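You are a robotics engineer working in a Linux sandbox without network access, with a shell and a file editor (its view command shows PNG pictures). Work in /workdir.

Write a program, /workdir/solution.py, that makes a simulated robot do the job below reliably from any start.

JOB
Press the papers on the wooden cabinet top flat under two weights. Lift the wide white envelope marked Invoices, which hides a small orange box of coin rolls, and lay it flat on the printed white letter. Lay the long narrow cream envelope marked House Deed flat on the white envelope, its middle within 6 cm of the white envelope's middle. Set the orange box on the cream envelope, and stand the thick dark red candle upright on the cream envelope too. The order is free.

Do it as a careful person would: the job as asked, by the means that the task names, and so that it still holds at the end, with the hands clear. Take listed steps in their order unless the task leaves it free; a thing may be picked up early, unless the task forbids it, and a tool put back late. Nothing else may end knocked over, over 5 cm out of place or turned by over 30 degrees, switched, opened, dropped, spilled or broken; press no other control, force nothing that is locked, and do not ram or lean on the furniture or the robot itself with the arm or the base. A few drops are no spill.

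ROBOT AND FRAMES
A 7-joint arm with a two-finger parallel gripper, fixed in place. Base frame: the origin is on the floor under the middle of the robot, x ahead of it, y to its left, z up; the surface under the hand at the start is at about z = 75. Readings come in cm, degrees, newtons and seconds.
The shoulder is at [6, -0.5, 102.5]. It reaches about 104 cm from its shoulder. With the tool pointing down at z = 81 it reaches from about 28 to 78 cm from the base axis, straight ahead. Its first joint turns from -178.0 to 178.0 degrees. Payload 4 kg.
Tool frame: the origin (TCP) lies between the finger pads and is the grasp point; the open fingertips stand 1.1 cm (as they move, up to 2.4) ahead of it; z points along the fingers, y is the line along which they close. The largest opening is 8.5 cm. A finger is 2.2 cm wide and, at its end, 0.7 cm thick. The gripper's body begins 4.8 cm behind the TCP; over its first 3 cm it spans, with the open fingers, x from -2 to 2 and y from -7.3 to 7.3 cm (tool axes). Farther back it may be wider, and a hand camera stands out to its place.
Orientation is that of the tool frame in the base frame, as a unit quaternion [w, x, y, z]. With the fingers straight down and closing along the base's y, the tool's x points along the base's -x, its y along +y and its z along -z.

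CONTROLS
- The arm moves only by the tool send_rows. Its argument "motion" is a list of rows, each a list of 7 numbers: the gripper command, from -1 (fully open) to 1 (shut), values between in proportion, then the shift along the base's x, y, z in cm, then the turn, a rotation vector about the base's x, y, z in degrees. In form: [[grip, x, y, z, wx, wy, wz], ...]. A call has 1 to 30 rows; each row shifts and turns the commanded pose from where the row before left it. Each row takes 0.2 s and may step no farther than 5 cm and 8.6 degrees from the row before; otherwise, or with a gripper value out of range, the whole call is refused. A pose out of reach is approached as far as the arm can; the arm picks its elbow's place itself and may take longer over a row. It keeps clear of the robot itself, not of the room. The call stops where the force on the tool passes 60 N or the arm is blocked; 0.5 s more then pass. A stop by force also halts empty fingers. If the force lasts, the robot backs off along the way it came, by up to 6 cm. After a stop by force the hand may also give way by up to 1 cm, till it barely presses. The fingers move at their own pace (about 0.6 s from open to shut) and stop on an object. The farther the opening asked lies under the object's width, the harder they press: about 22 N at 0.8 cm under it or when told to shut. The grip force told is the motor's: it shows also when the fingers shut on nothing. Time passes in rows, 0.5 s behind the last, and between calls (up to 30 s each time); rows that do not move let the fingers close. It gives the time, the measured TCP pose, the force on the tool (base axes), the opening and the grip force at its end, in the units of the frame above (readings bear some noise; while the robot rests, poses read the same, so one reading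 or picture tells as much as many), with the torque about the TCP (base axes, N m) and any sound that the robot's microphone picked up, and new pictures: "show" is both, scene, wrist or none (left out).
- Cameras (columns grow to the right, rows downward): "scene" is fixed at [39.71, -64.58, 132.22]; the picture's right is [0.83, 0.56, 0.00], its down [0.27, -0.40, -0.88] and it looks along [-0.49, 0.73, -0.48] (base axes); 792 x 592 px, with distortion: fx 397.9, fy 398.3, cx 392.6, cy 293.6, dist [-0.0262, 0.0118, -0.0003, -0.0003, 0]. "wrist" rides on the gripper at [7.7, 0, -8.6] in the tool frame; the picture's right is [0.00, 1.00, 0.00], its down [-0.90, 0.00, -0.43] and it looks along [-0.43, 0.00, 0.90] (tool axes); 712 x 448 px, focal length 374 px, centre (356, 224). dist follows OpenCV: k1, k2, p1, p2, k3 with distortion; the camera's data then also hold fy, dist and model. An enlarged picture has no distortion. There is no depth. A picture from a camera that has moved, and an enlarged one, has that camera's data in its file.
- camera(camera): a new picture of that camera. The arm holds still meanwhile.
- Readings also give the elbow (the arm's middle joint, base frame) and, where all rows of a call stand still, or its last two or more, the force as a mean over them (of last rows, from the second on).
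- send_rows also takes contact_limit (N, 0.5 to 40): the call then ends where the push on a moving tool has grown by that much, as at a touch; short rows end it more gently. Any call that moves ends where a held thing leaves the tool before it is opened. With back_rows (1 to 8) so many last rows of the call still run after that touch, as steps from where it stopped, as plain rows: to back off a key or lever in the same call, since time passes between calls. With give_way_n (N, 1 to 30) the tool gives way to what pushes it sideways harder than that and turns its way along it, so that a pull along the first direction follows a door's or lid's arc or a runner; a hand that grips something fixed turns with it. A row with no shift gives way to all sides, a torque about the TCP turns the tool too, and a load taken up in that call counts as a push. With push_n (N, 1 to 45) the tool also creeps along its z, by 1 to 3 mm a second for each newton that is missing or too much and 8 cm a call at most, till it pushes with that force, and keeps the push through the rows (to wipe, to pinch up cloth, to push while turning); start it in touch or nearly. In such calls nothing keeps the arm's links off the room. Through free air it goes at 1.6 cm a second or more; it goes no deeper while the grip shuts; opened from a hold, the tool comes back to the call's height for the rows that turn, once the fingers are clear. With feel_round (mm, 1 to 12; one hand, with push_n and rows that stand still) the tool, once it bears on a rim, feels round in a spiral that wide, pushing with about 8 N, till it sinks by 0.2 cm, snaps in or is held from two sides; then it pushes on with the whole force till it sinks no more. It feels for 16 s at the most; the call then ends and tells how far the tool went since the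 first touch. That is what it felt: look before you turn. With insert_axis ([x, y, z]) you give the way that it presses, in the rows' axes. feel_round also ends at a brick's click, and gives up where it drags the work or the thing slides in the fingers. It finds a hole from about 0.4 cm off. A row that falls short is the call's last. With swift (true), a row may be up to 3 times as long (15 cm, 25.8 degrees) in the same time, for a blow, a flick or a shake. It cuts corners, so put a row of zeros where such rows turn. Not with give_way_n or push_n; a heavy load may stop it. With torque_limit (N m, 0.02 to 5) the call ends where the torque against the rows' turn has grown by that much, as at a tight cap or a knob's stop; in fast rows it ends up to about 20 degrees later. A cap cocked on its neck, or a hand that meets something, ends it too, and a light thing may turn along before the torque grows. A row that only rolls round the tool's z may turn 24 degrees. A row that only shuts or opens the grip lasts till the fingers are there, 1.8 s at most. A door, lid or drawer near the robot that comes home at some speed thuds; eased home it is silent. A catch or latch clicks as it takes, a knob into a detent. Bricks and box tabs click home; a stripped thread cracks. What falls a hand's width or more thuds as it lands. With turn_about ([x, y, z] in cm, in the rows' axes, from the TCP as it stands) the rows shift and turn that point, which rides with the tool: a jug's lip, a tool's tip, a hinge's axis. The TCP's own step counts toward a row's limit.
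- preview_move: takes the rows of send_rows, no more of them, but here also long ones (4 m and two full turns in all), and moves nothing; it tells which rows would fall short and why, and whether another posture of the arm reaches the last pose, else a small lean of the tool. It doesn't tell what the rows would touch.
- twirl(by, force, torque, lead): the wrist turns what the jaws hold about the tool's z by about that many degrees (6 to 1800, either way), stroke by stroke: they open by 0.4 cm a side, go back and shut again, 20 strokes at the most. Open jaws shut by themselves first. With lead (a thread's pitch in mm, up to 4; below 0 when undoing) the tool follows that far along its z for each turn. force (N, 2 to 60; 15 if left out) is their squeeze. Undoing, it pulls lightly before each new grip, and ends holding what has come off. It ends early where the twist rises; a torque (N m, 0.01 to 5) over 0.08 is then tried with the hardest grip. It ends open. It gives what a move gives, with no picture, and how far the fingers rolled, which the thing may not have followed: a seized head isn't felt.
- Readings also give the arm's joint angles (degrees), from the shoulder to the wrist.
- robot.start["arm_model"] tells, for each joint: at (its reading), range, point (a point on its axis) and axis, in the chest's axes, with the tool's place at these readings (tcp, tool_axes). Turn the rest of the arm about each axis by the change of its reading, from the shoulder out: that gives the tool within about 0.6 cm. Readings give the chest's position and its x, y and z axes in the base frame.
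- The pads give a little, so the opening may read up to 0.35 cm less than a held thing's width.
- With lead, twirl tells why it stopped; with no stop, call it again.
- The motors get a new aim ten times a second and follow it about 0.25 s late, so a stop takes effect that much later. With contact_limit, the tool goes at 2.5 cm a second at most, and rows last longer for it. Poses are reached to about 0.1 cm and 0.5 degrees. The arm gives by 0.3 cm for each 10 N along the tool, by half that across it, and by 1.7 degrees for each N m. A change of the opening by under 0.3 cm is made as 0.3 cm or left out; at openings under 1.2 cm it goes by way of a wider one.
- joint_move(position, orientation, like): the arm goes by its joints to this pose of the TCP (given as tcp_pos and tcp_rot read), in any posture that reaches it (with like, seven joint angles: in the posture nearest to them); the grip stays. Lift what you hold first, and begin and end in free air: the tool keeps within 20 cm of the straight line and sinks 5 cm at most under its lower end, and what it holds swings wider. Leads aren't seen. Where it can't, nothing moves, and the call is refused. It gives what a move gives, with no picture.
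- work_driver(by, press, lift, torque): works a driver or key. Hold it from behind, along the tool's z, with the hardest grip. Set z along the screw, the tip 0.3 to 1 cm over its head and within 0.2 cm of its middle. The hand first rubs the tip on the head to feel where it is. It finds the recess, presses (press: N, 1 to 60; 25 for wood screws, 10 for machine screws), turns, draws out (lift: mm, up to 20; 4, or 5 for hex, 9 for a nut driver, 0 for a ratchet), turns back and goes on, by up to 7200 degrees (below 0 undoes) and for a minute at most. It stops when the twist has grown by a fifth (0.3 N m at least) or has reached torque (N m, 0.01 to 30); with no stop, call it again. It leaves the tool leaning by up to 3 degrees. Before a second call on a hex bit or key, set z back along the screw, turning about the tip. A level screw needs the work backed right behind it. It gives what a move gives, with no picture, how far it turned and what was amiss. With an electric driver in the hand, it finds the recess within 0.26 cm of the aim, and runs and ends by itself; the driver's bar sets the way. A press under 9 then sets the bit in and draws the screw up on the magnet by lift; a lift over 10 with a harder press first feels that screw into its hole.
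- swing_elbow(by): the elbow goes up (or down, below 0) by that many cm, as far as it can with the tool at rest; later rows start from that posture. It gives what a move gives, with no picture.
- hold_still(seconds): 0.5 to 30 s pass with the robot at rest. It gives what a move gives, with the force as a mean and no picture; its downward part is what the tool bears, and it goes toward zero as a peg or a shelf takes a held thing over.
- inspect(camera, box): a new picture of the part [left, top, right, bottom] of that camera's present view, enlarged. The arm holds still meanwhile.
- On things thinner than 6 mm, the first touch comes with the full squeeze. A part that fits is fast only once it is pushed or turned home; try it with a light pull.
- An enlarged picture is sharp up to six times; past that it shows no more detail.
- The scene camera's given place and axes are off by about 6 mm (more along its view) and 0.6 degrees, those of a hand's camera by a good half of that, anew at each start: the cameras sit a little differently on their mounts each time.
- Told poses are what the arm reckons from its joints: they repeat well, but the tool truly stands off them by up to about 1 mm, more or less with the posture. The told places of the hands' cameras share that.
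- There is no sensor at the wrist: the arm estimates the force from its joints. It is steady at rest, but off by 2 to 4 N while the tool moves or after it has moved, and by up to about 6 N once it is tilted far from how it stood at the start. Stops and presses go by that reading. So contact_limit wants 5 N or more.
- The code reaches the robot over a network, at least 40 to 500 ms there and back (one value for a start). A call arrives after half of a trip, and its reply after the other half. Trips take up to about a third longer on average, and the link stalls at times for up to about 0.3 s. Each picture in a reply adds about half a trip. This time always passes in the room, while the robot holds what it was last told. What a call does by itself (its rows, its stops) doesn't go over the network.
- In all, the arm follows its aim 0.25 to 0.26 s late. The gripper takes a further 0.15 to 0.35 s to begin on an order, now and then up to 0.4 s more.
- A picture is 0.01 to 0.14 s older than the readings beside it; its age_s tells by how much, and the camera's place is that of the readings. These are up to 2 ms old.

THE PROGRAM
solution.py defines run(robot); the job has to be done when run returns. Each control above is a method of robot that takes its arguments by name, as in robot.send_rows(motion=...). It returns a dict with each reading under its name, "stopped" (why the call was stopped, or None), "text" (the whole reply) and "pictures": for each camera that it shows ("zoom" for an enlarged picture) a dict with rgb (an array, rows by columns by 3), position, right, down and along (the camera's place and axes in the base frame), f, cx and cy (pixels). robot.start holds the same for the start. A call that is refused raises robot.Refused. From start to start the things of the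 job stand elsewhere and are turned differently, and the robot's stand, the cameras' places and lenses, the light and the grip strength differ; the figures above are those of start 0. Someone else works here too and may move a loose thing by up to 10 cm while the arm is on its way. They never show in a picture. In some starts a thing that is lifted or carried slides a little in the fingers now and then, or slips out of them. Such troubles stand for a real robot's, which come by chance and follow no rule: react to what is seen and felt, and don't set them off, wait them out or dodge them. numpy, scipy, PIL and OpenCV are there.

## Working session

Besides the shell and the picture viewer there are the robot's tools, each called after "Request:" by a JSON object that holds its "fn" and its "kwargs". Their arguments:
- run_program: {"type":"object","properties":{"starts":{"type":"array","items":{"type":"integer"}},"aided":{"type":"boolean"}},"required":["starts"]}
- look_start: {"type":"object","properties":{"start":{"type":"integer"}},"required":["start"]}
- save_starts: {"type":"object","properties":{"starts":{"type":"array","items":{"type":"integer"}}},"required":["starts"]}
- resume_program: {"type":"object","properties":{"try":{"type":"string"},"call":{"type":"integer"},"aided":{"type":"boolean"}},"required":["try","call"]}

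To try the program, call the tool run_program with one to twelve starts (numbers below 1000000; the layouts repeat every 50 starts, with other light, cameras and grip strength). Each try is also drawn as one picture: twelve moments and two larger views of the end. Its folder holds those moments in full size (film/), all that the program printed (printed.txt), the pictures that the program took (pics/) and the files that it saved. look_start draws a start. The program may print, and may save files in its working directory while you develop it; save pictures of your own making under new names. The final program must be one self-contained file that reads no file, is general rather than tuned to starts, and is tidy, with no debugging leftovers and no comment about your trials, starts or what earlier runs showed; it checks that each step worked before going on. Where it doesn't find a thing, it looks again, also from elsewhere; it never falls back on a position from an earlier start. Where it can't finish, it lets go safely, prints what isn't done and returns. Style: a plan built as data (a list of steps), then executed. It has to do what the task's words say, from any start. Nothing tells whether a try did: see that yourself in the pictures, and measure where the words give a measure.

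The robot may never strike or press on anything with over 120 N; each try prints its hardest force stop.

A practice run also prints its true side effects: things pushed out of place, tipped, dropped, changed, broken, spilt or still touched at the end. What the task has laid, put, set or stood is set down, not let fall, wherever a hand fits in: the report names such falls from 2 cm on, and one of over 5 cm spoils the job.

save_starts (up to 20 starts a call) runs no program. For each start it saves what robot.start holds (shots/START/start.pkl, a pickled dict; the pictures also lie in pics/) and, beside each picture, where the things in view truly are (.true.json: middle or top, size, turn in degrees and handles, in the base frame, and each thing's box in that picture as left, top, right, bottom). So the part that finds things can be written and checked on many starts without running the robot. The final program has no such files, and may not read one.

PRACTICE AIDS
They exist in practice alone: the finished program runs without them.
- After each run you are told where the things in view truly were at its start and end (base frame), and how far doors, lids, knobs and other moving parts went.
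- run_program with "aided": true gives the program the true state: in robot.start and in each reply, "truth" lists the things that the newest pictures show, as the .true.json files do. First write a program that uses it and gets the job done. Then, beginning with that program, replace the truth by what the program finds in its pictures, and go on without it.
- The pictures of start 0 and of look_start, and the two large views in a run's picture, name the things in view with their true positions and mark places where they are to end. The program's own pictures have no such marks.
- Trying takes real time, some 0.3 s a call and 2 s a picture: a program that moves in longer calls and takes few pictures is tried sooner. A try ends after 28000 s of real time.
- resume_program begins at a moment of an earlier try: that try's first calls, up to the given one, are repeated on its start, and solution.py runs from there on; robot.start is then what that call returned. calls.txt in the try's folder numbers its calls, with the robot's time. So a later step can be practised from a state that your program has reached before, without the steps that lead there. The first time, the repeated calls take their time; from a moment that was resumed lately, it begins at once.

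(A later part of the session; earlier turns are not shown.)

```bash
cd /workdir && ls -la . src && cat src/a_base.py src/b_kin.py
```

```text
.:
total 200
drwxr-xr-x  9 agent agent  4096 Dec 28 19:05 .
drwxr-xr-x 22 root  root   4096 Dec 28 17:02 ..
drwxr-xr-x  2 agent agent  4096 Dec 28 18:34 __pycache__
-rw-r--r--  1 agent agent  9805 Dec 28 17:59 aided_old.py
-rw-r--r--  1 agent agent  8888 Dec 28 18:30 collect.py
-rw-r--r--  1 agent agent  1331 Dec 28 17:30 dev.py
-rw-r--r--  1 agent agent   339 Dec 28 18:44 ds.py
-rw-r--r--  1 agent agent  1881 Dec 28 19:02 ev.py
-rw-r--r--  1 agent agent  1837 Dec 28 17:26 geo.py
-rw-r--r--  1 agent agent 25410 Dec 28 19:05 k1.py
-rw-r--r--  1 agent agent  4616 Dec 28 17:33 kin.py
-rw-r--r--  1 agent agent  5227 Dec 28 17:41 m1.py
-rw-r--r--  1 agent agent   750 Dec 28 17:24 mont.py
-rw-r--r--  1 agent agent  1448 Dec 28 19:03 mounts.pkl
-rw-r--r--  1 agent agent  1079 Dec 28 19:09 o0.txt
-rw-r--r--  1 agent agent  1082 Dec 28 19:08 o1.txt
drwxr-xr-x  2 agent agent  4096 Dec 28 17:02 pics
-rw-r--r--  1 agent agent  2859 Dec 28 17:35 plan0.py
drwxr-xr-x 44 agent agent  4096 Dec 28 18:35 runs
drwxr-xr-x 32 agent agent  4096 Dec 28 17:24 shots
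-rw-r--r--  1 agent agent  8888 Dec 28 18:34 solution.py
drwxr-xr-x  2 agent agent  4096 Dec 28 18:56 src
drwxr-xr-x  3 agent agent  4096 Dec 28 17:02 start0
-rw-r--r--  1 agent agent   989 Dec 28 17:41 t1.py
-rw-r--r--  1 agent agent  1628 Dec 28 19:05 t10.py
-rw-r--r--  1 agent agent  2451 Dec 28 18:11 t2.py
-rw-r--r--  1 agent agent   862 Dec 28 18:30 t2h.py
-rw-r--r--  1 agent agent  1152 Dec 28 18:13 t3.py
-rw-r--r--  1 agent agent   666 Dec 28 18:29 t4.py
-rw-r--r--  1 agent agent   745 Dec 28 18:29 t5.py
-rw-r--r--  1 agent agent  1740 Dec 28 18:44 t6.py
-rw-r--r--  1 agent agent  1711 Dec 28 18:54 t7.py
-rw-r--r--  1 agent agent  1262 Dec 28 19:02 t8.py
-rw-r--r--  1 agent agent  1000 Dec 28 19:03 t9.py
-rw-r--r--  1 agent agent  1079 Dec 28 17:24 tab.py
drwxr-xr-x  2 agent agent  4096 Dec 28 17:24 v

src:
total 40
drwxr-xr-x 2 agent agent  4096 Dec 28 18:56 .
drwxr-xr-x 9 agent agent  4096 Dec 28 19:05 ..
-rw-r--r-- 1 agent agent  1739 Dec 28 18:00 a_base.py
-rw-r--r-- 1 agent agent  8116 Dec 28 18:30 b_kin.py
-rw-r--r-- 1 agent agent 12375 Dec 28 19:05 c_vis.py
-rw-r--r-- 1 agent agent  3180 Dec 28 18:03 d_arm.py
"""Stack two envelopes on the letter and weigh them down with the coin box and the candle.

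Lengths are in cm and angles in degrees, in the robot's base frame unless noted.
"""
from dataclasses import dataclass, replace
from typing import Callable

import cv2
import numpy as np
from scipy.optimize import least_squares
from scipy.spatial.transform import Rotation

TOP = 75.0
UP = np.array([0.0, 0.0, 1.0])


class Trouble(Exception):
    """Something did not go as it should; the step has to start over from a new look."""


# ---------------------------------------------------------------- geometry

def sin(angle):
    return np.sin(np.radians(angle))


def cos(angle):
    return np.cos(np.radians(angle))


def norm(vectors):
    return np.linalg.norm(vectors, axis=-1)


def unit(vectors):
    return vectors / norm(vectors)[..., None]


def wrap(angle, period=360):
    return (angle + period / 2) % period - period / 2


def heading(azimuth):
    return np.array([cos(azimuth), sin(azimuth), 0.0])


def bearing(vector):
    return np.degrees(np.arctan2(vector[1], vector[0]))


def turn(axis, angle):
    """Rotation matrix, or a stack of them, about a unit axis."""
    x, y, z = axis
    k = np.array([[0.0, -z, y], [z, 0.0, -x], [-y, x, 0.0]])
    angle = np.asarray(angle)[..., None, None]
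    return np.eye(3) + sin(angle) * k + (1 - cos(angle)) * (k @ k)


def aim(azimuth, dip):
    """Tool axes with the fingers one above the other, pointing along azimuth and down by dip."""
    return turn(UP, azimuth) @ turn((0, 1, 0), dip) @ np.array([[0, 0, 1], [1, 0, 0], [0, 1, 0]])


def downward(course):
    """Tool axes with the fingers straight down and the camera looking along course."""
    return aim(course + 90, 90)


# ---------------------------------------------------------------- arm model and path planning

JOINT_POINTS = np.array([[6, 0, 89.64], [6, -0.54, 102.48], [6, -1.175, 123.515],
                         [6, -0.54, 144.555], [6, 0.1, 165.4], [6, 0.115, 175.995],
                         [6, 0.135, 192.74], [6, 0.135, 206.945]])
JOINT_AXES = np.array([[0, 0, 1], [0, 1, 0], [0, 0, -1], [0, 1, 0], [0, 0, -1], [0, 1, 0],
                       [0, 0, -1.0]])
JOINT_LOW = np.array([-175, -126, -175, 2, -175, -117, -175])
JOINT_HIGH = np.array([175, 126, 175, 145, 175, 117, 175])
JOINT_SWEEP = np.array([0.6, 0.6, 0.42, 0.42, 0.24, 0.24, 0.15])
UPPER_ARM, FOREARM, WRIST_TO_TCP = 42.08, 31.44, 30.95
FULL_OPENING = 8.5
CAMERA_PLACE = np.array([7.7, 0.0, -8.6])
HAND_BALLS = np.array([(0, 0, -25, 4.5), (0, 0, -20, 4.2), (0, 0, -15, 4.2), (0, 0, -10.5, 4.1),
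                       (6, 2.5, -16, 2.5), (6, -2.5, -16, 2.5), (8, 0, -10, 2.4),
                       (-4.3, 0, -10.4, 2.4)])
OWN_BLOCKS = [((-10, -12.5, 0), (15.3, 22.5, 74)), ((-10, 13, 149), (0.5, 23, 161))]
OWN_POSTS = [((-7, 18), 3.2, 160)]
OWN_BASE = ((6, 0), 6.5, 108)


def tip_reach(opening):
    """How far the fingertips stand ahead of the TCP."""
    return np.sqrt(5.75 ** 2 - (opening / 2 - 0.57) ** 2) - 3.3


def finger_balls(opening):
    h = opening / 2
    shape = [(4.3 + 0.15 * h, -6.3 - 0.45 * h, 2.0), (1.4 + h, -2.8 - 0.25 * h, 2.0),
             (0.4 + h, 1.2 - 0.25 * h, 1.3)]
    return np.array([(0, side * y, z, radius) for side in (1, -1) for y, z, radius in shape])


def forward(joints):
    """Joint points (the TCP last), joint axes and tool axes for each row of joint angles."""
    rot = np.broadcast_to(np.eye(3), (len(joints), 3, 3))
    points, axes = [np.broadcast_to(JOINT_POINTS[0], (len(joints), 3))], []
    for i, axis in enumerate(JOINT_AXES):
        axes.append(rot @ axis)
        rot = rot @ turn(axis, joints[:, i])
        points.append(points[-1] + rot @ (JOINT_POINTS[i + 1] - JOINT_POINTS[i]))
    return np.stack(points, 1), np.stack(axes, 1), rot * [-1, -1, 1]


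def inverse(pos, rot, swivels, wrist):
    """Joint angles for one tool pose, a row for each elbow swivel, and how far each row misses.

    wrist is +1 or -1, the side to which the wrist bends.
    """
    reach = pos - WRIST_TO_TCP * rot[:, 2] - JOINT_POINTS[1]
    along = unit(reach)
    above = unit(UP - along * along[2])
    k = (UPPER_ARM ** 2 + reach @ reach - FOREARM ** 2) / (2 * UPPER_ARM * norm(reach))
    k = np.clip(k, -1, 1)
    around = np.outer(cos(swivels), above) + np.outer(sin(swivels), np.cross(along, above))
    upper = k * along + np.sqrt(1 - k * k) * around
    joints = np.zeros((len(swivels), 7))
    frame = np.broadcast_to(np.eye(3), (len(swivels), 3, 3))
    for i, link, bend in ((0, upper, 1), (2, reach - UPPER_ARM * upper, 1), (4, rot[:, 2], wrist)):
        x, y, z = (link[..., None] * frame).sum(1).T
        joints[:, i] = JOINT_AXES[i, 2] * bearing((bend * x, bend * y))
        joints[:, i + 1] = bend * bearing((z, np.hypot(x, y)))
        frame = frame @ turn(JOINT_AXES[i], joints[:, i]) @ turn((0, 1, 0), joints[:, i + 1])
    joints[:, 6] = -bearing((-rot[:, 0] @ frame).T)
    for remaining in (2, 1, 0):
        points, axes, reached = forward(joints)
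        miss = np.c_[pos - points[:, 7], 15 * np.cross(reached, rot[None], axis=1).sum(2)]
        if remaining:
            jac = np.concatenate([np.cross(axes, points[:, 7:] - points[:, :7]), 30 * axes], 2)
            step = jac @ np.linalg.solve(jac.mT @ jac + np.eye(6), miss[..., None])
            joints += np.degrees(step[..., 0])
    twisted = abs(wrap(joints[:, 2])) > 90
    joints[twisted] = joints[twisted] * [1, -1, 1, 1, 1, 1, 1] + [180, 0, 180, 0, 0, 0, 0]
    return wrap(joints), norm(miss)


def signed_distance(excess):
    return norm(np.maximum(excess, 0)) + np.minimum(excess.max(-1), 0)


def block_distance(points, low, high):
    return signed_distance(np.maximum(np.array(low) - points, points - np.array(high)))


def post_distance(points, centre, radius, top):
    return signed_distance(np.stack([norm(points[..., :2] - centre) - radius,
                                     points[..., 2] - top], -1))


@dataclass
class Room:
    """What the arm keeps clear of: blocks (low, high) and upright posts (centre, radius, top)."""
    blocks: list
    posts: list

    def distance(self, points):
        return np.min([block_distance(points, *block) for block in OWN_BLOCKS + self.blocks]
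                      + [post_distance(points, *post) for post in OWN_POSTS + self.posts], 0)

    def gaps(self, joints, tool_balls):
        """Gaps to the room, to the robot itself and to the joint stops, a row for each posture."""
        points, axes, rot = forward(joints)
        shoulder, elbow, wrist = points[:, 1], points[:, 3], points[:, 5]
        arm = ([shoulder + t * (elbow - shoulder) for t in (0.3, 0.45, 0.6, 0.75)]
               + [elbow + t * axes[:, 3] for t in (-2.5, 2.5)]
               + [elbow + t * (wrist - elbow) for t in (0.25, 0.45, 0.65, 0.82)]
               + [wrist + t * axes[:, 5] for t in (-2, 2)])
        hand = np.vstack([HAND_BALLS, tool_balls])
        balls = np.concatenate([np.stack(arm, 1), points[:, 7:] + hand[:, :3] @ rot.mT], 1)
        radii = np.r_[[5.5] * 6, [4.8] * 4, [4.2] * 2, hand[:, 3]]
        to_upper_arm = norm(balls[:, 13:, None] - balls[:, None, :4]).min(2) - radii[0]
        to_base = post_distance(balls[:, 4:], *OWN_BASE)
        return np.hstack([self.distance(balls) - radii, to_base - radii[4:],
                          to_upper_arm - radii[13:], joints - JOINT_LOW, JOINT_HIGH - joints])


def sweep(a, b):
    """Roughly how far the arm's parts travel between two postures."""
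    return norm((a - b) * JOINT_SWEEP)


def plan_route(start, goal, slack, margin, tries=1500):
    """Postures from start to goal, joined by straight joint moves on which slack keeps margin.

    slack gives a row of gaps for each posture; near the ends a gap may be as small as it is there.
    """
    rng = np.random.default_rng(0)
    at_start, at_goal = slack(np.array([start, goal]))

    def allowed(postures):
        near_ends = np.minimum(at_start + 0.1 * sweep(postures, start)[:, None],
                               at_goal + 0.1 * sweep(postures, goal)[:, None])
        return (slack(postures) >= np.minimum(margin, near_ends - 0.5)).all(1)

    def line(a, b):
        return np.linspace(a, b, int(sweep(a, b) / 1.5) + 2)

    def grow(tree, wish):
        """Extend the tree towards wish as far as the way is free; give the branch that ends there."""
        branch = tree[sweep(np.array([b[-1] for b in tree]), wish).argmin()]
        steps = line(branch[-1], wish)[1:]
        steps = list(steps[np.logical_and.accumulate(allowed(steps))])
        tree += [branch + steps[:n] for n in range(len(steps), 0, -4)]
        return branch + steps

    def connect():
        trees = [[[start]], [[goal]]]
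        for i in range(tries):
            spread = (12 + i / 40) / np.maximum(JOINT_SWEEP, 0.3)
            wish = start + (goal - start) * rng.random() + rng.normal(size=7) * spread
            branch = grow(trees[i % 2], wish)
            facing = grow(trees[1 - i % 2], branch[-1])
            if sweep(facing[-1], branch[-1]) < 1e-6:
                return np.array(branch + facing[::-1])[::-1 if i % 2 else 1]
        raise Trouble("the arm finds no free way")

    if allowed(line(start, goal)).all():
        return [goal]
    path = connect()
    for _ in range(500):
        i, j = np.sort(rng.choice(len(path), 2, replace=False))
        straighter = np.where(rng.random(7) < rng.uniform(0.2, 1.3),
                              np.linspace(path[i], path[j], j - i + 1), path[i:j + 1])
        if allowed(straighter).all():
            path[i:j + 1] = straighter
    kept = [0]
    while kept[-1] < len(path) - 1:
        ahead = (j for j in range(len(path) - 1, kept[-1] + 1, -1)
                 if allowed(line(path[kept[-1]], path[j])).all())
        kept.append(next(ahead, kept[-1] + 1))
    return list(path[kept[1:]])
```

```bash
cd /workdir && cat src/c_vis.py src/d_arm.py
```

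```text
# ---------------------------------------------------------------- the things

@dataclass(frozen=True)
class Kind:
    """A thing's size, its colour and the heights above the cabinet top at which to look for it.

    bevel is the radius of its edges. hue holds the middle and spread of log(red/green) and of
    log(green/blue); darkest is the least mean log brightness.
    """
    name: str
    length: float
    width: float
    height: float
    bevel: float
    hue: tuple
    darkest: float
    rests: tuple
    round: bool = False

    def tone(self, colours):
        """How well log colours suit this thing, from 0 to 1."""
        red, green, blue = np.moveaxis(colours, -1, 0)
        (a, a_spread), (b, b_spread) = self.hue
        off = ((red - green - a) / a_spread) ** 2 + ((green - blue - b) / b_spread) ** 2
        return np.clip(3 * (colours.mean(-1) - self.darkest), 0, 1) / (1 + off ** 2)

    def footprint(self, inset=0.0):
        """Corners of the underside, anticlockwise, in the thing's own axes."""
        if self.round:
            return np.array([heading(a) for a in range(0, 360, 12)]) * (self.width / 2 - inset)
        signs = np.array([(1, -1, 0), (1, 1, 0), (-1, 1, 0), (-1, -1, 0)])
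        return signs * [self.length / 2 - inset, self.width / 2 - inset, 0]


PAPER = ((-0.07, 0.35), (0.03, 0.35))
LETTER = Kind("printed letter", 21.6, 14.0, 0.02, 0.0, PAPER, 3.8, (0.0,))
INVOICE = Kind("white envelope", 21.5, 16.5, 0.7, 0.25, PAPER, 3.8, (0.0, 2.5, 5.0))
DEED = Kind("cream envelope", 24.0, 10.5, 0.6, 0.25, PAPER, 3.8, (0.5, 3.0, 5.5))
BOX = Kind("orange box", 10.0, 7.0, 5.0, 0.05, ((0.5, 0.22), (0.58, 0.28)), 3.2, (0.0, 1.3))
CANDLE = Kind("red candle", 6.6, 6.6, 22.5, 0.4, ((0.72, 0.35), (0.2, 0.22)), 2.4, (0.0, 1.3),
              round=True)


@dataclass(frozen=True, eq=False)
class Place:
    """Where a thing is: the middle of its underside, its axes (x along it) and how well it was seen."""
    kind: Kind
    pos: np.ndarray
    rot: np.ndarray
    score: float = 0.0

    @property
    def course(self):
        """Bearing of the long side, towards the robot's left."""
        return bearing(self.rot[:, 0]) % 180

    @property
    def tilt(self):
        return np.degrees(np.arccos(min(1.0, self.rot[2, 2])))

    @property
    def top(self):
        return self.pos + self.kind.height * self.rot[:, 2]

    def corners(self):
        return self.pos + self.kind.footprint() @ self.rot.T

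    def inset(self, point):
        """How far inside the thing's rim a point lies, seen from above."""
        along, across, _ = abs((point - self.pos) @ turn(UP, self.course))
        return min(self.kind.length / 2 - along, self.kind.width / 2 - across)


# ---------------------------------------------------------------- vision

EDGE_STEP = 0.1
FAINT_EDGE = 0.12


class View:
    """A wrist picture with the camera's place and axes, and the things known to stand in it."""

    def __init__(self, picture, known=()):
        self.known = list(known)
        self.colours = cv2.GaussianBlur(picture["rgb"] + np.float32(6), (0, 0), 0.6)
        self.eye = np.array(picture["position"], float)
        self.axes = np.array([picture["right"], picture["down"], picture["along"]], float)
        self.focal = picture["f"]
        self.centre = np.array([picture["cx"], picture["cy"]]) - 0.5

    def remount(self, correction):
        """Shift and turn (in radians) the camera along and about its own axes."""
        self.eye = self.eye + correction[:3] @ self.axes
        self.axes = Rotation.from_rotvec(correction[3:] @ self.axes).apply(self.axes)

    def pixels(self, points):
        local = (points - self.eye) @ self.axes.T
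        return self.centre + self.focal * local[..., :2] / np.maximum(local[..., 2:], 0.01)

    def shows(self, points, border=6):
        pixels = self.pixels(points)
        return ((pixels > border) & (pixels < 2 * self.centre - border)).all(-1)

    def shows_of(self, place, points):
        """Which of a thing's points are in the picture and not behind a taller thing."""
        shown = self.shows(points)
        for other in self.known:
            if other.kind is not place.kind and other.top[2] > place.top[2] + 0.3:
                shown &= ((points - self.eye) @ outline(other, self.eye)[2].T).max(1) > 0.4
        return shown

    def sample(self, points):
        pixels = self.pixels(points).reshape(len(points), -1, 2).clip(-9, 9999).astype(np.float32)
        found = cv2.remap(self.colours, pixels, None, cv2.INTER_LINEAR,
                          borderMode=cv2.BORDER_REPLICATE)
        return found.reshape(points.shape)


def outline(place, eye):
    """Points on a thing's silhouette as seen from eye, with its direction and outward normal."""
    kind = place.kind
    low = place.pos + (kind.footprint(kind.bevel) + kind.bevel * UP) @ place.rot.T
    high = low + (kind.height - 2 * kind.bevel) * place.rot[:, 2]
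    next_low, next_high = np.roll(low, -1, 0), np.roll(high, -1, 0)
    faces_eye = (np.cross(next_low - low, place.rot[:, 2]) * (eye - low)).sum(1) > 0
    edges = []
    for i, facing in enumerate(faces_eye):
        edges.append((low[i], next_low[i]) if facing else (high[i], next_high[i]))
        if facing != faces_eye[i - 1] and kind.height > 1:
            edges.append((high[i], low[i]) if facing else (low[i], high[i]))
    points, directions = [], []
    for a, b in edges:
        count = int(norm(b - a) / 0.7) + 1
        points.append(a + np.outer(np.arange(count) + 0.5, b - a) / count)
        directions.append(np.tile(unit(b - a), (count, 1)))
    points, directions = np.vstack(points), np.vstack(directions)
    normals = unit(np.cross(points - eye, directions))
    return points + kind.bevel * normals, directions, normals


def find_edges(place, view, reach):
    """Search across the expected silhouette for the thing's edge.

    Gives the silhouette points in view, their outward normals, the edge's offset along them and
    its strength from 0 to 1.
    """
    points, directions, normals = outline(place, view.eye)
    shown = view.shows_of(place, points)
    points, directions, normals = points[shown], directions[shown], normals[shown]
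    if not shown.any():
        return points, normals, np.zeros(0), np.zeros(0)
    count = round(reach / EDGE_STEP)
    across = np.arange(-count - 4, count + 3) * EDGE_STEP
    patch = (points[:, None, None] + across[:, None, None] * normals[:, None, None]
             + np.linspace(-0.4, 0.4, 7)[:, None] * directions[:, None, None])
    profile = view.sample(patch).mean(2)
    contrast = norm(np.log(profile[:, 5:-1] / profile[:, 3:-3]))
    strength = contrast / (contrast + FAINT_EDGE) * place.kind.tone(np.log(profile[:, 1:-5]))
    change = norm((profile[:, 4:] - profile[:, 2:-2]) / profile.mean(1, keepdims=True))
    before, here, after = change[:, :-2], change[:, 1:-1], change[:, 2:]
    strength *= (here >= before) & (here >= after)
    offsets = across[4:-2] + EDGE_STEP / 2 * (after - before) / np.maximum(
        2 * here - before - after, 1e-6)
    best = np.arange(len(points)), (strength / (1 + (across[4:-2] / reach) ** 2)).argmax(1)
    return points, normals, offsets[best].clip(-reach, reach), strength[best]


def fit(places, views, freedom=(3, 3, 1, 0.01, 0.01, 20), reach=1.2, mount=None):
    """Move places until their silhouettes lie on the edges in all views, and score them.

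    freedom says how far each may be off: x, y, z, and the turns about these. With mount, the
    like for the camera, the views are corrected too. Gives the places and that correction.
    """
    spread = np.tile(np.r_[freedom[:3], np.radians(freedom[3:])], (len(places) + 1, 1))
    spread[-1] = np.r_[mount[:3], np.radians(mount[3:])] if mount else 1e-6
    if mount:
        spread[[place.pos[2] == TOP for place in places] + [False], 2] = 0.02
    moved = np.zeros(spread.shape)
    for search in np.geomspace(reach, 0.3, 6):
        slopes, misses, weights = [], [], []
        for i, place in enumerate(places):
            for view in views:
                points, normals, offsets, strength = find_edges(place, view, search)
                slope = np.zeros((len(points), *spread.shape))
                slope[:, i] = np.c_[normals, np.cross(points - place.pos, normals)]
                slope[:, -1] = -np.c_[normals @ view.axes.T,
                                      np.cross(points - view.eye, normals) @ view.axes.T]
                slopes.append(slope.reshape(len(points), spread.size))
                misses.append(offsets)
                weights.append(strength ** 2)
        slopes, misses, weights = map(np.concatenate, (slopes, misses, weights))
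        step = np.zeros(spread.size)
        for scale in search * np.array([1, 0.5, 0.25, 0.25]):
            trust = weights / (1 + ((misses - slopes @ step) / scale) ** 2) ** 2 / 0.2 ** 2
            step = np.linalg.solve((slopes.T * trust) @ slopes + np.diag(spread.ravel() ** -2),
                                   slopes.T @ (trust * misses) - (moved / spread ** 2).ravel())
        step = step.reshape(spread.shape)
        moved += step
        places = [Place(place.kind, place.pos + s[:3],
                        Rotation.from_rotvec(s[3:]).as_matrix() @ place.rot)
                  for place, s in zip(places, step)]
        for view in views if mount else ():
            view.remount(step[-1])
    return [replace(place, score=agreement(place, views)) for place in places], moved[-1]


def agreement(place, views):
    """Share of the silhouette that lies on a fitting edge; a mere glimpse counts for little."""
    hits, shown, whole = 0.0, 0, 0
    for view in views:
        _, _, offsets, strength = find_edges(place, view, 0.3)
        hits += (strength / (1 + (offsets / 0.2) ** 4)).sum()
        shown += len(offsets)
        whole = max(whole, len(outline(place, view.eye)[0]))
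    return hits / max(shown, 0.7 * whole)


def guesses(kind, view, count=5, cell=0.3):
    """Likely places of a thing, from the rim of its top face in a bird's-eye copy of a view."""
    level = TOP + np.mean(kind.rests) + kind.height
    xs, ys = np.arange(8, 80, cell), view.eye[1] + np.arange(-50, 50, cell)
    grid = np.stack(np.meshgrid(xs, ys, [level], indexing="ij"), -1)[:, :, 0]
    plan = cv2.GaussianBlur(np.log(view.sample(grid)), (0, 0), 0.7)
    tone = (kind.tone(plan) * view.shows(grid)).astype(np.float32)
    slope_x, slope_y = np.gradient(plan, axis=(0, 1))
    pad = int(kind.length / cell)
    rims = []
    for angle in range(0, 360, 15):
        x, y, _ = heading(angle)
        change = np.maximum(2 * norm(x * slope_x + y * slope_y) - norm(x * slope_y - y * slope_x), 0)
        inside = np.roll(tone, (round(2 * x), round(2 * y)), (0, 1))
        rim = (inside * change / (change + FAINT_EDGE)).astype(np.float32)
        rims.append(np.pad(cv2.dilate(rim, np.ones((2, 2))), pad))
    points, _, normals = outline(Place(kind, -kind.height * UP, np.eye(3)), 1000 * UP)
    points, normals = (part[::len(points) // 25] for part in (points, normals))
    poses = [(rest, course) for rest in kind.rests for course in range(0, 1 if kind.round else 180, 4)]
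    scale = {rest: (view.eye[2] - level) / (view.eye[2] - TOP - rest - kind.height)
             for rest in kind.rests}
    best, best_pose = np.zeros(tone.shape, np.float32), np.zeros(tone.shape, int)
    for index, (rest, course) in enumerate(poses):
        cells = np.rint(points @ turn(UP, course).T * scale[rest] / cell).astype(int) + pad
        facings = np.rint((bearing(normals.T) + course) / 15).astype(int) % len(rims)
        total = sum(rims[k][i:i + len(xs), j:j + len(ys)] for (i, j, _), k in zip(cells, facings))
        best_pose[total > best] = index
        best = np.maximum(best, total)
    found = []
    for _ in range(count):
        i, j = np.unravel_index(best.argmax(), best.shape)
        best[max(i - 4, 0):i + 5, max(j - 4, 0):j + 5] = 0
        rest, course = poses[best_pose[i, j]]
        top = view.eye + (grid[i, j] - view.eye) / scale[rest]
        found.append(Place(kind, top - kind.height * UP, turn(UP, course)))
    return found


def locate(kind, views):
    """The place that suits a thing best in these views."""
    fitted = [fit([guess], views)[0][0] for view in views for guess in guesses(kind, view)]
    return max(fitted, key=lambda place: place.score)


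# ---------------------------------------------------------------- the arm

class Arm:
    """The robot's controls in terms of poses and openings."""

    def __init__(self, robot):
        self.robot = robot
        self.state = robot.start
        self.asked_opening = FULL_OPENING

    def call(self, control, **arguments):
        reply = getattr(self.robot, control)(**arguments)
        self.state = {**self.state, **reply}
        return reply

    @property
    def pos(self):
        return np.array(self.state["tcp_pos"])

    @property
    def rot(self):
        return Rotation.from_quat(np.roll(self.state["tcp_rot"], -1)).as_matrix()

    @property
    def joints(self):
        return np.array(self.state["joint angles"], float)

    @property
    def opening(self):
        return self.state["opening"]

    def follow(self, waypoints, step=2.0, turn_step=5.0, rest=1, touch=None):
        """Go straight through (position, axes, opening) waypoints; tell whether it got there."""
        rows, pos, rot, opening = [], self.pos, self.rot, self.asked_opening
        for next_pos, next_rot, next_opening in waypoints:
            twist = Rotation.from_matrix(next_rot @ rot.T).as_rotvec(degrees=True)
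            count = int(max(norm(next_pos - pos) / step, norm(twist) / turn_step)) + 1
            for width in np.linspace(opening, next_opening, count + 1)[1:]:
                grip = 1 - 2 * width / FULL_OPENING
                rows.append([grip, *(next_pos - pos) / count, *twist / count])
            pos, rot, opening = next_pos, next_rot, next_opening
        rows += [[rows[-1][0], 0, 0, 0, 0, 0, 0]] * rest
        self.asked_opening = opening
        options = {"contact_limit": touch} if touch else {}
        for first in range(0, len(rows), 30):
            motion = np.array(rows[first:first + 30], float).tolist()
            if self.call("send_rows", motion=motion, show="none", **options)["stopped"]:
                return False
        return bool(norm(self.pos - pos) < 1.5)

    def move(self, waypoints, **options):
        if not self.follow(waypoints, **options):
            raise Trouble(self.state["stopped"] or "the arm fell short")

    def set_opening(self, opening):
        self.move([(self.pos, self.rot, opening)], rest=3)

    def swing(self, posture, splits=2):
        """Go to a posture on a straight line in joint space."""
        count = int(abs((posture - self.joints) * JOINT_SWEEP).max() / 25) + 1
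        for between in np.linspace(self.joints, posture, count + 1)[1:]:
            points, _, rot = forward(between[None])
            quaternion = np.roll(Rotation.from_matrix(rot[0]).as_quat(), 1)
            try:
                self.call("joint_move", position=points[0, 7].tolist(),
                          orientation=quaternion.tolist(), like=between.tolist())
            except self.robot.Refused as refusal:
                if not splits:
                    raise Trouble(str(refusal)) from refusal
                self.swing((self.joints + between) / 2, splits - 1)
                self.swing(between, splits - 1)
            if self.state["stopped"]:
                raise Trouble(self.state["stopped"])
```

```bash
cd /workdir && cat collect.py; cat ds.py ev.py t8.py t10.py
```

```text
import sys; sys.path.insert(0,'/workdir')
import pickle
from k1 import *
np.set_printoptions(precision=1,suppress=True,linewidth=200)
NAMES=('letter','invoice envelope','deed envelope','coin roll box','pillar candle')
def gaze(eye,target,course=0):
    d=unit(target-eye);y=heading(course+90);y=unit(y-d*(y@d));z=turn(y,14)@d;rot=np.c_[np.cross(y,z),y,z]
    return eye-rot@CAMERA_PLACE,rot
def ftip(F,phi,th,w,g=None):
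    R=aim(phi,th);return F-R@[0,-w/2,tip_reach(w)],R,w if g is None else g
class A(Arm):
    def __init__(s,robot):
        super().__init__(robot);s.T={};s.data=[];s.held=None;s.rel=None;s.tag='';s.note(robot.start)
    def call(s,c,**k):
        r=super().call(c,**k);s.note(r);return r
    def note(s,r):
        for t in r.get('truth',[]):
            n=t['name']
            if n in NAMES:
                o=s.T.get(n);s.T[n]=t;rel=(np.array(t['centre'])-s.pos)@s.rot
                if o is not None and n!=s.held and norm(np.subtract(t['centre'],o['centre']))>.8: print('MOVED',s.tag,s.state['time_s'],n,o['centre'],t['centre'],o.get('yaw'),t.get('yaw'),'tcp',s.pos)
                if n==s.held and s.rel is not None and norm(rel-s.rel)>.35: print('SLID',s.tag,s.state['time_s'],n,rel-s.rel,t['centre'],t['tilt'],s.opening,s.state['finger_force']);s.rel=rel
        if r.get('stopped') and s.tag!='set': print('STOP',s.tag,r['stopped'])
    def C(s,n): return np.array(s.T[n]['centre'])
    def hold(s,n): s.held=n;s.rel=(s.C(n)-s.pos)@s.rot;s.rel0=s.rel
    def check(s):
        if s.opening<.2 or norm((s.C(s.held)-s.pos)@s.rot-s.rel0)>3.2: s.snap('lost');s.call('camera',camera='scene');raise Trouble('lost '+str(s.T[s.held]))
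    def snap(s,tag):
        r=s.call('camera',camera='wrist');p=dict(r['pictures']['wrist']);p['rgb']=cv2.imencode('.png',p['rgb'])[1]
        s.data.append(dict(tag=tag,pic=p,truth=dict(s.T),seen=[t['name'] for t in r['truth']],pos=s.pos,rot=s.rot,opening=s.opening))
    def room(s,extra=(),candle=True):
        o=s.o
        B=[(o+a,o+b) for a,b in [([24.5,-200,0],[90,200,75]),([42,-200,126],[90,200,200]),([42.4,-200,0],[90,-18,200]),([46,-200,0],[90,200,102]),([54,-200,0],[90,200,200]),([-60,35,0],[-24,200,140]),([39,33,0],[56,57,80]),([30,62,0],[50,86,80.6]),*extra]]
        return Room(B,[(s.C('pillar candle')[:2],3.8,98.5)] if candle and 'pillar candle' in s.T else [])
    def best(s,R,p,rot,wr,balls,q0=None):
        psi=np.arange(-90,91,10.);out=[];q0=s.joints if q0 is None else q0
        for fl in wr:
            q,e=inverse(p,rot,psi,fl);g=R.gaps(q,balls).min(1);sc=np.minimum(g,4.5)-abs(psi)*.01-abs(q[:,2])*.04-100*(e>.1)-100*(q[:,6]<-30)-.003*norm(q-q0);k=sc.argmax();out.append((sc[k],g[k]-100*(e[k]>.1)-100*(q[k,6]<-30),q[k]))
        return max(out,key=lambda t:t[0])[1:]
    def travel(s,p,rot,wr=(1,),need=None):
        R=s.room([([23,17,0],[60,86,81.5])]);balls=finger_balls(s.opening);g,q=s.best(R,p,rot,wr,balls)
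        if need and g<need: print('skip',s.tag,p,round(g,1));return False
        for v in plan_route(s.joints,q,lambda q:R.gaps(q,balls),2.5): s.swing(v)
        return True
    def look(s,tag,t,offs):
        s.tag=tag
        for off in offs:
            c=min(off[3],bearing(t+off[:3]+[5,0,0])-30)
            if s.travel(*gaze(t+off[:3],t,c),need=2.5): s.snap(tag)
def pinch(a,name,off,phi,d0,lift,t,wr):
    n=heading(phi);E=a.C(name)+off;a.tag='pinch'
    p,R,g=ftip(E-6*n+5*UP,phi,20,5);a.travel(p,R,wr);a.set_opening(5);a.snap('pre '+name)
    a.move([ftip(E-2*n-.7*UP,phi,8,5)],touch=12);a.snap('pre2 '+name)
    if norm(a.C(name)+off-E)>.5: raise Trouble('moved')
    a.held=name;a.rel=None
    a.move([ftip(E+d0*n-.7*UP,phi,8,5)],step=1,touch=12)
    a.move([ftip(E+d0*n+lift*UP,phi,6,5),ftip(E+d0*n+lift*UP,phi,6,t+1)],step=.5)
    a.move([ftip(E+d0*n+lift*UP,phi,6,t,0)],rest=3);a.hold(name);print('pinched',a.rel,a.opening)
    return E+d0*n+lift*UP
def lay(a,far,phi,L,depth,th,t,under):
    n=heading(phi);a.tag='lay'
    F=far+(L-depth)*(-n*cos(th)+UP*sin(th))
    a.move([ftip(F+.4*UP,phi,th,t,0)],step=1,turn_step=3);a.rel=None
    a.move([ftip(F+.2*UP,phi,th,2)],rest=2)
    way=[];e1=np.degrees(np.arcsin((under+1.3+depth*sin(30)-far[2])/L))
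    for u in np.linspace(0,1,9)[1:]:
        e=th+(e1-th)*u;tt=th+(30-th)*min(1,1.5*u);N=far+L*(-n*cos(e)+UP*sin(e))
        F=N+depth*(n*cos(tt)-UP*sin(tt));way.append(ftip(F,phi,tt,2+4*min(1,2*u)))
    a.move(way)
    F[2]=under+1.0
    a.move([ftip(F-1.0*n,phi,42,6)],step=.5,turn_step=2.5)
    a.move([ftip(F-(depth+1.5)*n,phi,42,6)],step=.5)
    a.move([ftip(F-(depth+2.5)*n+8*UP,phi,42,6)]);a.snap('laid');a.held=None;a.set_opening(8.5)
def carry(a,p,rot,wr,cargo,com,extra):
    R=a.room(extra);balls=np.vstack([finger_balls(.6),cargo]);g,b=a.best(R,p,rot,wr,balls);a.tag='carry'
    def slack(q):
        P,_,rot=forward(q);c=P[:,7]+rot@com
        return np.c_[R.gaps(q,balls),c[:,0]-a.o[0]-25,(np.degrees(np.arcsin(rot[:,2,1].clip(-1,1)))-55)/2]
    for v in plan_route(a.joints,b,slack,2.0): a.swing(v);a.check()
def run(robot):
    a=A(robot)
    try: run2(a)
    except Trouble as e: print('FAIL',a.tag,e);a.snap('fail')
    pickle.dump(a.data,open('data.pkl','wb'))
def run2(a):
    a.o=np.zeros(3);C=a.C;a.tag='survey'
    for eye,t,c in (((14,48,118),(38,62,80),15),((14,30,120),(38,32,78),-20),((16,12,120),(38,4,75),-15)):
        a.travel(*gaze(np.array(eye,float),np.array(t,float),c));a.snap('survey')
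    o=a.o=np.r_[C('letter')[:2]-[33.5,5],0]
    two=[(-12,0,40,0),(-18,14,36,-25)]
    a.look('invoice',(C('invoice envelope')+C('letter'))/2,two)
    F=pinch(a,'invoice envelope',[0,-10.75,-.3],90,3.8,1.4,.7,(-1,))
    a.tag='lift';a.move([ftip(F+2.5*UP,90,3,.7,0)],step=1);a.check();a.snap('held invoice')
    far=C('letter')+10.75*heading(90)-[.5,1,0];far[2]=75.05
    a.tag='carry';a.move([ftip(np.array([far[0],far[1]-18.2+5,F[2]+2]),90,3,.7,0)]);a.check()
    lay(a,far,90,21.5,3.8,16,.7,75)
    a.look('invoice2',C('invoice envelope'),two)
    a.look('deed',C('deed envelope'),[(-16,-14,34,0),(-22,-4,30,0),(-14,-26,34,20)])
    off=np.array([-5.25,-10,-.3]);al=10
    F=pinch(a,'deed envelope',off,al,2.7,1.0,.6,(-1,))
    a.tag='lift';a.move([ftip(F+4*UP,al,3,.6,0)],step=1);a.check();a.snap('held deed');a.move([ftip(F+24*UP,al,5,.6,0)],step=3);a.check()
    deed=np.array([(x,0,z,1.5) for x in np.linspace(-2,22,7) for z in (0,5,10.3)])
    carry(a,o+[34.5,-3,86],aim(55,12),(-1,),deed,np.array([10,0,5]),[([26.5,24.5,0],[36.5,31.5,80])]);a.snap('held deed')
    be=50;I=C('invoice envelope');Ep=I+turn(UP,be-al)@off-[.7,1.2,0];Ep[2]=75.75
    lay(a,Ep+10.6*heading(be),be,10.6,2.7,24,.6,75.7)
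    a.look('deed2',C('deed envelope'),two)
    D=C('deed envelope');dy=a.T['deed envelope']['yaw'];u=heading(dy)*np.sign(heading(dy)[1]);dy=bearing(u)
    nb='coin roll box';a.look('box',C(nb),[(-18,10,30,-25),(-10,0,30,0)])
    for attempt in range(3):
        B=C(nb);by=a.T[nb]['yaw']%180-90;a.tag='box'
        a.move([(B+10*UP,downward(by),8.5)]);a.snap('box10')
        if norm(B-C(nb))>.5: continue
        a.move([(B+5*UP,downward(by),8.5)]);a.snap('box5')
        if norm(B-C(nb))>.5: a.move([(B+10*UP,downward(by),8.5)]);continue
        a.follow([(B+.5*UP,downward(by),8.5)],step=1,touch=8);a.snap('box0')
        if norm(B-C(nb))>.5: a.move([(B+10*UP,downward(by),8.5)]);continue
        a.set_opening(0);a.hold(nb);a.tag='lift'
        a.move([(B+4*UP,downward(by),0)],step=1);a.snap('boxheld')
        if C(nb)[2]>B[2]+2: break
        a.held=None;a.set_opening(8.5);a.move([(B+10*UP,downward(by),8.5)])
    G=D-5*u;G[2]=B[2]+4;a.tag='carry'
    a.move([(G,downward(dy-180),0)]);a.snap('boxheld');a.check()
    G[2]=76.3+3-.3;a.rel=None;a.tag='set';a.follow([(G,downward(dy-180),0)],step=.5,touch=6)
    a.set_opening(8.5);a.move([(G+12*UP,downward(dy-180),8.5)]);a.snap('boxset');a.held=None
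    nk='pillar candle';a.look('candle',C(nk)+5*UP,[(-18,0,26,0),(-14,-14,30,30),(-10,-4,32,-30)]);R=downward(-60)
    for attempt in range(3):
        K=C(nk);a.tag='candle';a.travel(K+20*UP,R);a.snap('candle20')
        if norm(K-C(nk))>.5: continue
        a.move([(K+14.5*UP,R,8.5)]);a.snap('candle14')
        if norm(K-C(nk))>.5: a.move([(K+20*UP,R,8.5)]);continue
        a.follow([(K+8.5*UP,R,8.5)],step=1,touch=8);a.snap('candle8')
        if norm(K-C(nk))>.5: a.move([(K+20*UP,R,8.5)]);continue
        a.set_opening(0);a.hold(nk);a.tag='lift'
        a.move([(K+11.5*UP,R,0)],step=1);a.snap('candleheld')
        if C(nk)[2]>K[2]+1.5: break
        a.held=None;a.set_opening(8.5);a.move([(K+20*UP,R,8.5)])
    G=D+5.5*u;G[2]=K[2]+11.5;a.tag='carry'
    a.move([(G,R,0)]);a.snap('candleheld');a.check()
    G[2]=K[2]+8.5+1.3-.3;a.rel=None;a.tag='set';a.follow([(G,R,0)],step=.5,touch=6)
    a.set_opening(8.5);a.move([(G+10*UP,R,8.5)]);a.snap('candleset');a.held=None
    a.look('end',D+8*UP,[(-16,0,36,0),(-16,14,32,-30),(-16,-14,32,30)]);print('DONE',a.state['time_s'])
import pickle,glob,cv2,numpy as np
def load(pat='runs/01[23]_start*'):
    out=[]
    for f in sorted(glob.glob(pat+'/data.pkl')):
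        d=pickle.load(open(f,'rb'))
        if len(d)<5: continue
        for x in d:
            x['pic']['rgb']=cv2.imdecode(x['pic']['rgb'],1);x['run']=f.split('/')[1]
        out.append(d)
    return out
from k1 import *
from ds import load
import time,sys
np.set_printoptions(precision=2,suppress=True,linewidth=200)
NM={LETTER:'letter',INVOICE:'invoice envelope',DEED:'deed envelope',BOX:'coin roll box',CANDLE:'pillar candle'}
def true(k,T):
    t=T[NM[k]];c=np.array(t['centre'],float)
    if k is LETTER:
        C=np.array(t['own_corners']);return Place(k,C.mean(0),turn(UP,bearing(C[3]+C[2]-C[0]-C[1])))
    if 'foot_top_z' in t and t['tilt']==0 and k.height>1: c[2]=t['foot_top_z'][0]
    elif t['tilt']==0: c[2]=(c[2]+np.mean(t['foot_top_z']))/2-k.height/2
    else: c[2]-=k.height/2
    return Place(k,c,turn(UP,t['yaw']+(90 if k in(INVOICE,BOX) else 0)))
def err(p,T):
    t=true(p.kind,T);return np.r_[p.pos-t.pos,0 if p.kind.round else wrap(p.course-t.course,180)]
def draw(view,places,gamma=.6):
    im=view.colours-6;im=(255*(im.clip(0,255)/255)**gamma).astype(np.uint8)[:,:,::-1].copy()
    for p in places:
        P,N,o,s=find_edges(p,view,.3)
        for a,b,c in zip(view.pixels(P),o,s): cv2.circle(im,tuple(a.round().astype(int).tolist()),1,(0,int(255*c),int(255*(1-c))),-1)
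    return im
if __name__=='__main__':
  D=load()
  for tag,k in [('survey',LETTER),('survey',INVOICE),('survey',DEED),('survey',CANDLE),('invoice',LETTER),('invoice',INVOICE),('invoice2',INVOICE),('deed',DEED),('deed2',DEED),('deed2',INVOICE),('box',BOX),('candle',CANDLE),('end',CANDLE),('end',BOX)]:
    E=[];t=time.time()
    for d in D:
        X=[x for x in d if x['tag']==tag]
        if not X: continue
        p=locate(k,[View(x['pic']) for x in X]);e=err(p,X[-1]['truth']);E.append(np.r_[e,p.score])
        if norm(e[:3])>1.5: print('   BAD',d[0]['run'],len(X),e,round(p.score,2))
    E=np.array(E);ok=norm(E[:,:3])<1.5
    print(tag,k.name,len(E),ok.sum(),'mean',E[ok].mean(0),'sd',E[ok].std(0),'minscore',E[ok,4].min().round(2),'t',round((time.time()-t)/len(E),1),flush=True)
from ev import *
D=load();rng=np.random.default_rng(0)
def V(x,m):
    v=View(x['pic']);v.remount(m);return v
def jit(p): return replace(p,pos=p.pos+np.r_[rng.normal(size=2)*.2,0])
def evaluate(M):
  for tag,k in [('invoice',INVOICE),('pre invoice envelope',INVOICE),('deed',DEED),('pre deed envelope',DEED),('deed2',DEED),('box10',BOX),('box5',BOX),('box0',BOX),('candle20',CANDLE),('candle14',CANDLE),('candle8',CANDLE)]:
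    E=[]
    for d,m in zip(D,M):
        X=[x for x in d if x['tag']==tag]
        if not X: continue
        if k.height>1:X=X[-1:]
        p=fit([jit(true(k,X[-1]['truth']))],[V(x,m) for x in X],freedom=(3,3,.3 if k.height>1 else 1,.01,.01,20))[0][0];E.append(np.r_[err(p,X[-1]['truth']),p.score])
    E=np.array(E);print(f'  {tag:22s}',len(E),'mean',E.mean(0),'sd',E.std(0),'max',abs(E[:,:4]).max(0),E[:,4].min().round(2))
if __name__=='__main__':
  
  for tags in (('survey','invoice'),):
    M=[]
    for d in D:
        X=[x for x in d if x['tag'] in tags];T=X[-1]['truth'];T={**[x for x in d if x['tag']=='laid'][0]['truth'],**T}
        P=[jit(true(k,T)) for k in (LETTER,INVOICE,DEED,CANDLE)]
        P,m=fit(P,[View(x['pic']) for x in X],mount=(.25,.25,.4,.3,.3,.3));M.append(m)
    print(tags);print(np.mean(M,0));evaluate(M)
from ev import *
import pickle
D=load();M=pickle.load(open('mounts.pkl','rb'))
def V(x,m):
    v=View(x['pic'],[true(k,x['truth']) for k in NM if NM[k] in x['truth']]);v.remount(m);return v
def interior(p,views):
    g=np.linspace(-.33,.33,5);P=p.top+np.array([(a*p.kind.length,b*p.kind.width,0) for a in g for b in g])@p.rot.T;o=[]
    for v in views:
        sh=v.shows_of(p,P);o+=list(p.kind.tone(np.log(v.sample(P[None])[0]))[sh])
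    return np.mean(o) if o else 0
part=int(sys.argv[1])
for tag,k,n in [('survey',LETTER,3),('survey',INVOICE,3),('survey',DEED,3),('survey',CANDLE,3),('invoice',DEED,2),('deed',INVOICE,2),('invoice2',INVOICE,2),('deed2',DEED,2),('deed2',INVOICE,2),('deed',BOX,2),('box',BOX,2),('box10',BOX,1),('box0',BOX,1),('candle',CANDLE,2),('candle20',CANDLE,1),('candle8',CANDLE,1),('invoice2',CANDLE,2),('end',CANDLE,2),('end',BOX,2),('end',DEED,2)][part::2]:
    G=[];B=[]
    for d,m in zip(D,M):
        X=[x for x in d if x['tag']==tag][-n:]
        if not X: continue
        views=[V(x,m) for x in X];c=[fit([g],views)[0][0] for v in views for g in guesses(k,v)]
        good=[p for p in c if norm(err(p,X[-1]['truth'])[:3])<.8];bad=[p for p in c if norm(err(p,X[-1]['truth'])[:3])>1.5]
        G.append(max([(p.score,interior(p,views)) for p in good],default=(0,0)));B.append(max([(p.score,interior(p,views)) for p in bad],default=(0,0)))
    G=np.array(G);B=np.array(B)
    print(f'{tag:9s}{k.name:15s} true',np.sort(G[:,0])[[0,1,len(G)//2]],'in',G[:,1].min().round(2),' false',np.sort(B[:,0])[[-1,-2,len(G)//2]],'in',B[np.argsort(B[:,0])[-3:],1],'margin',(G-B)[:,0].min().round(2),flush=True)
```

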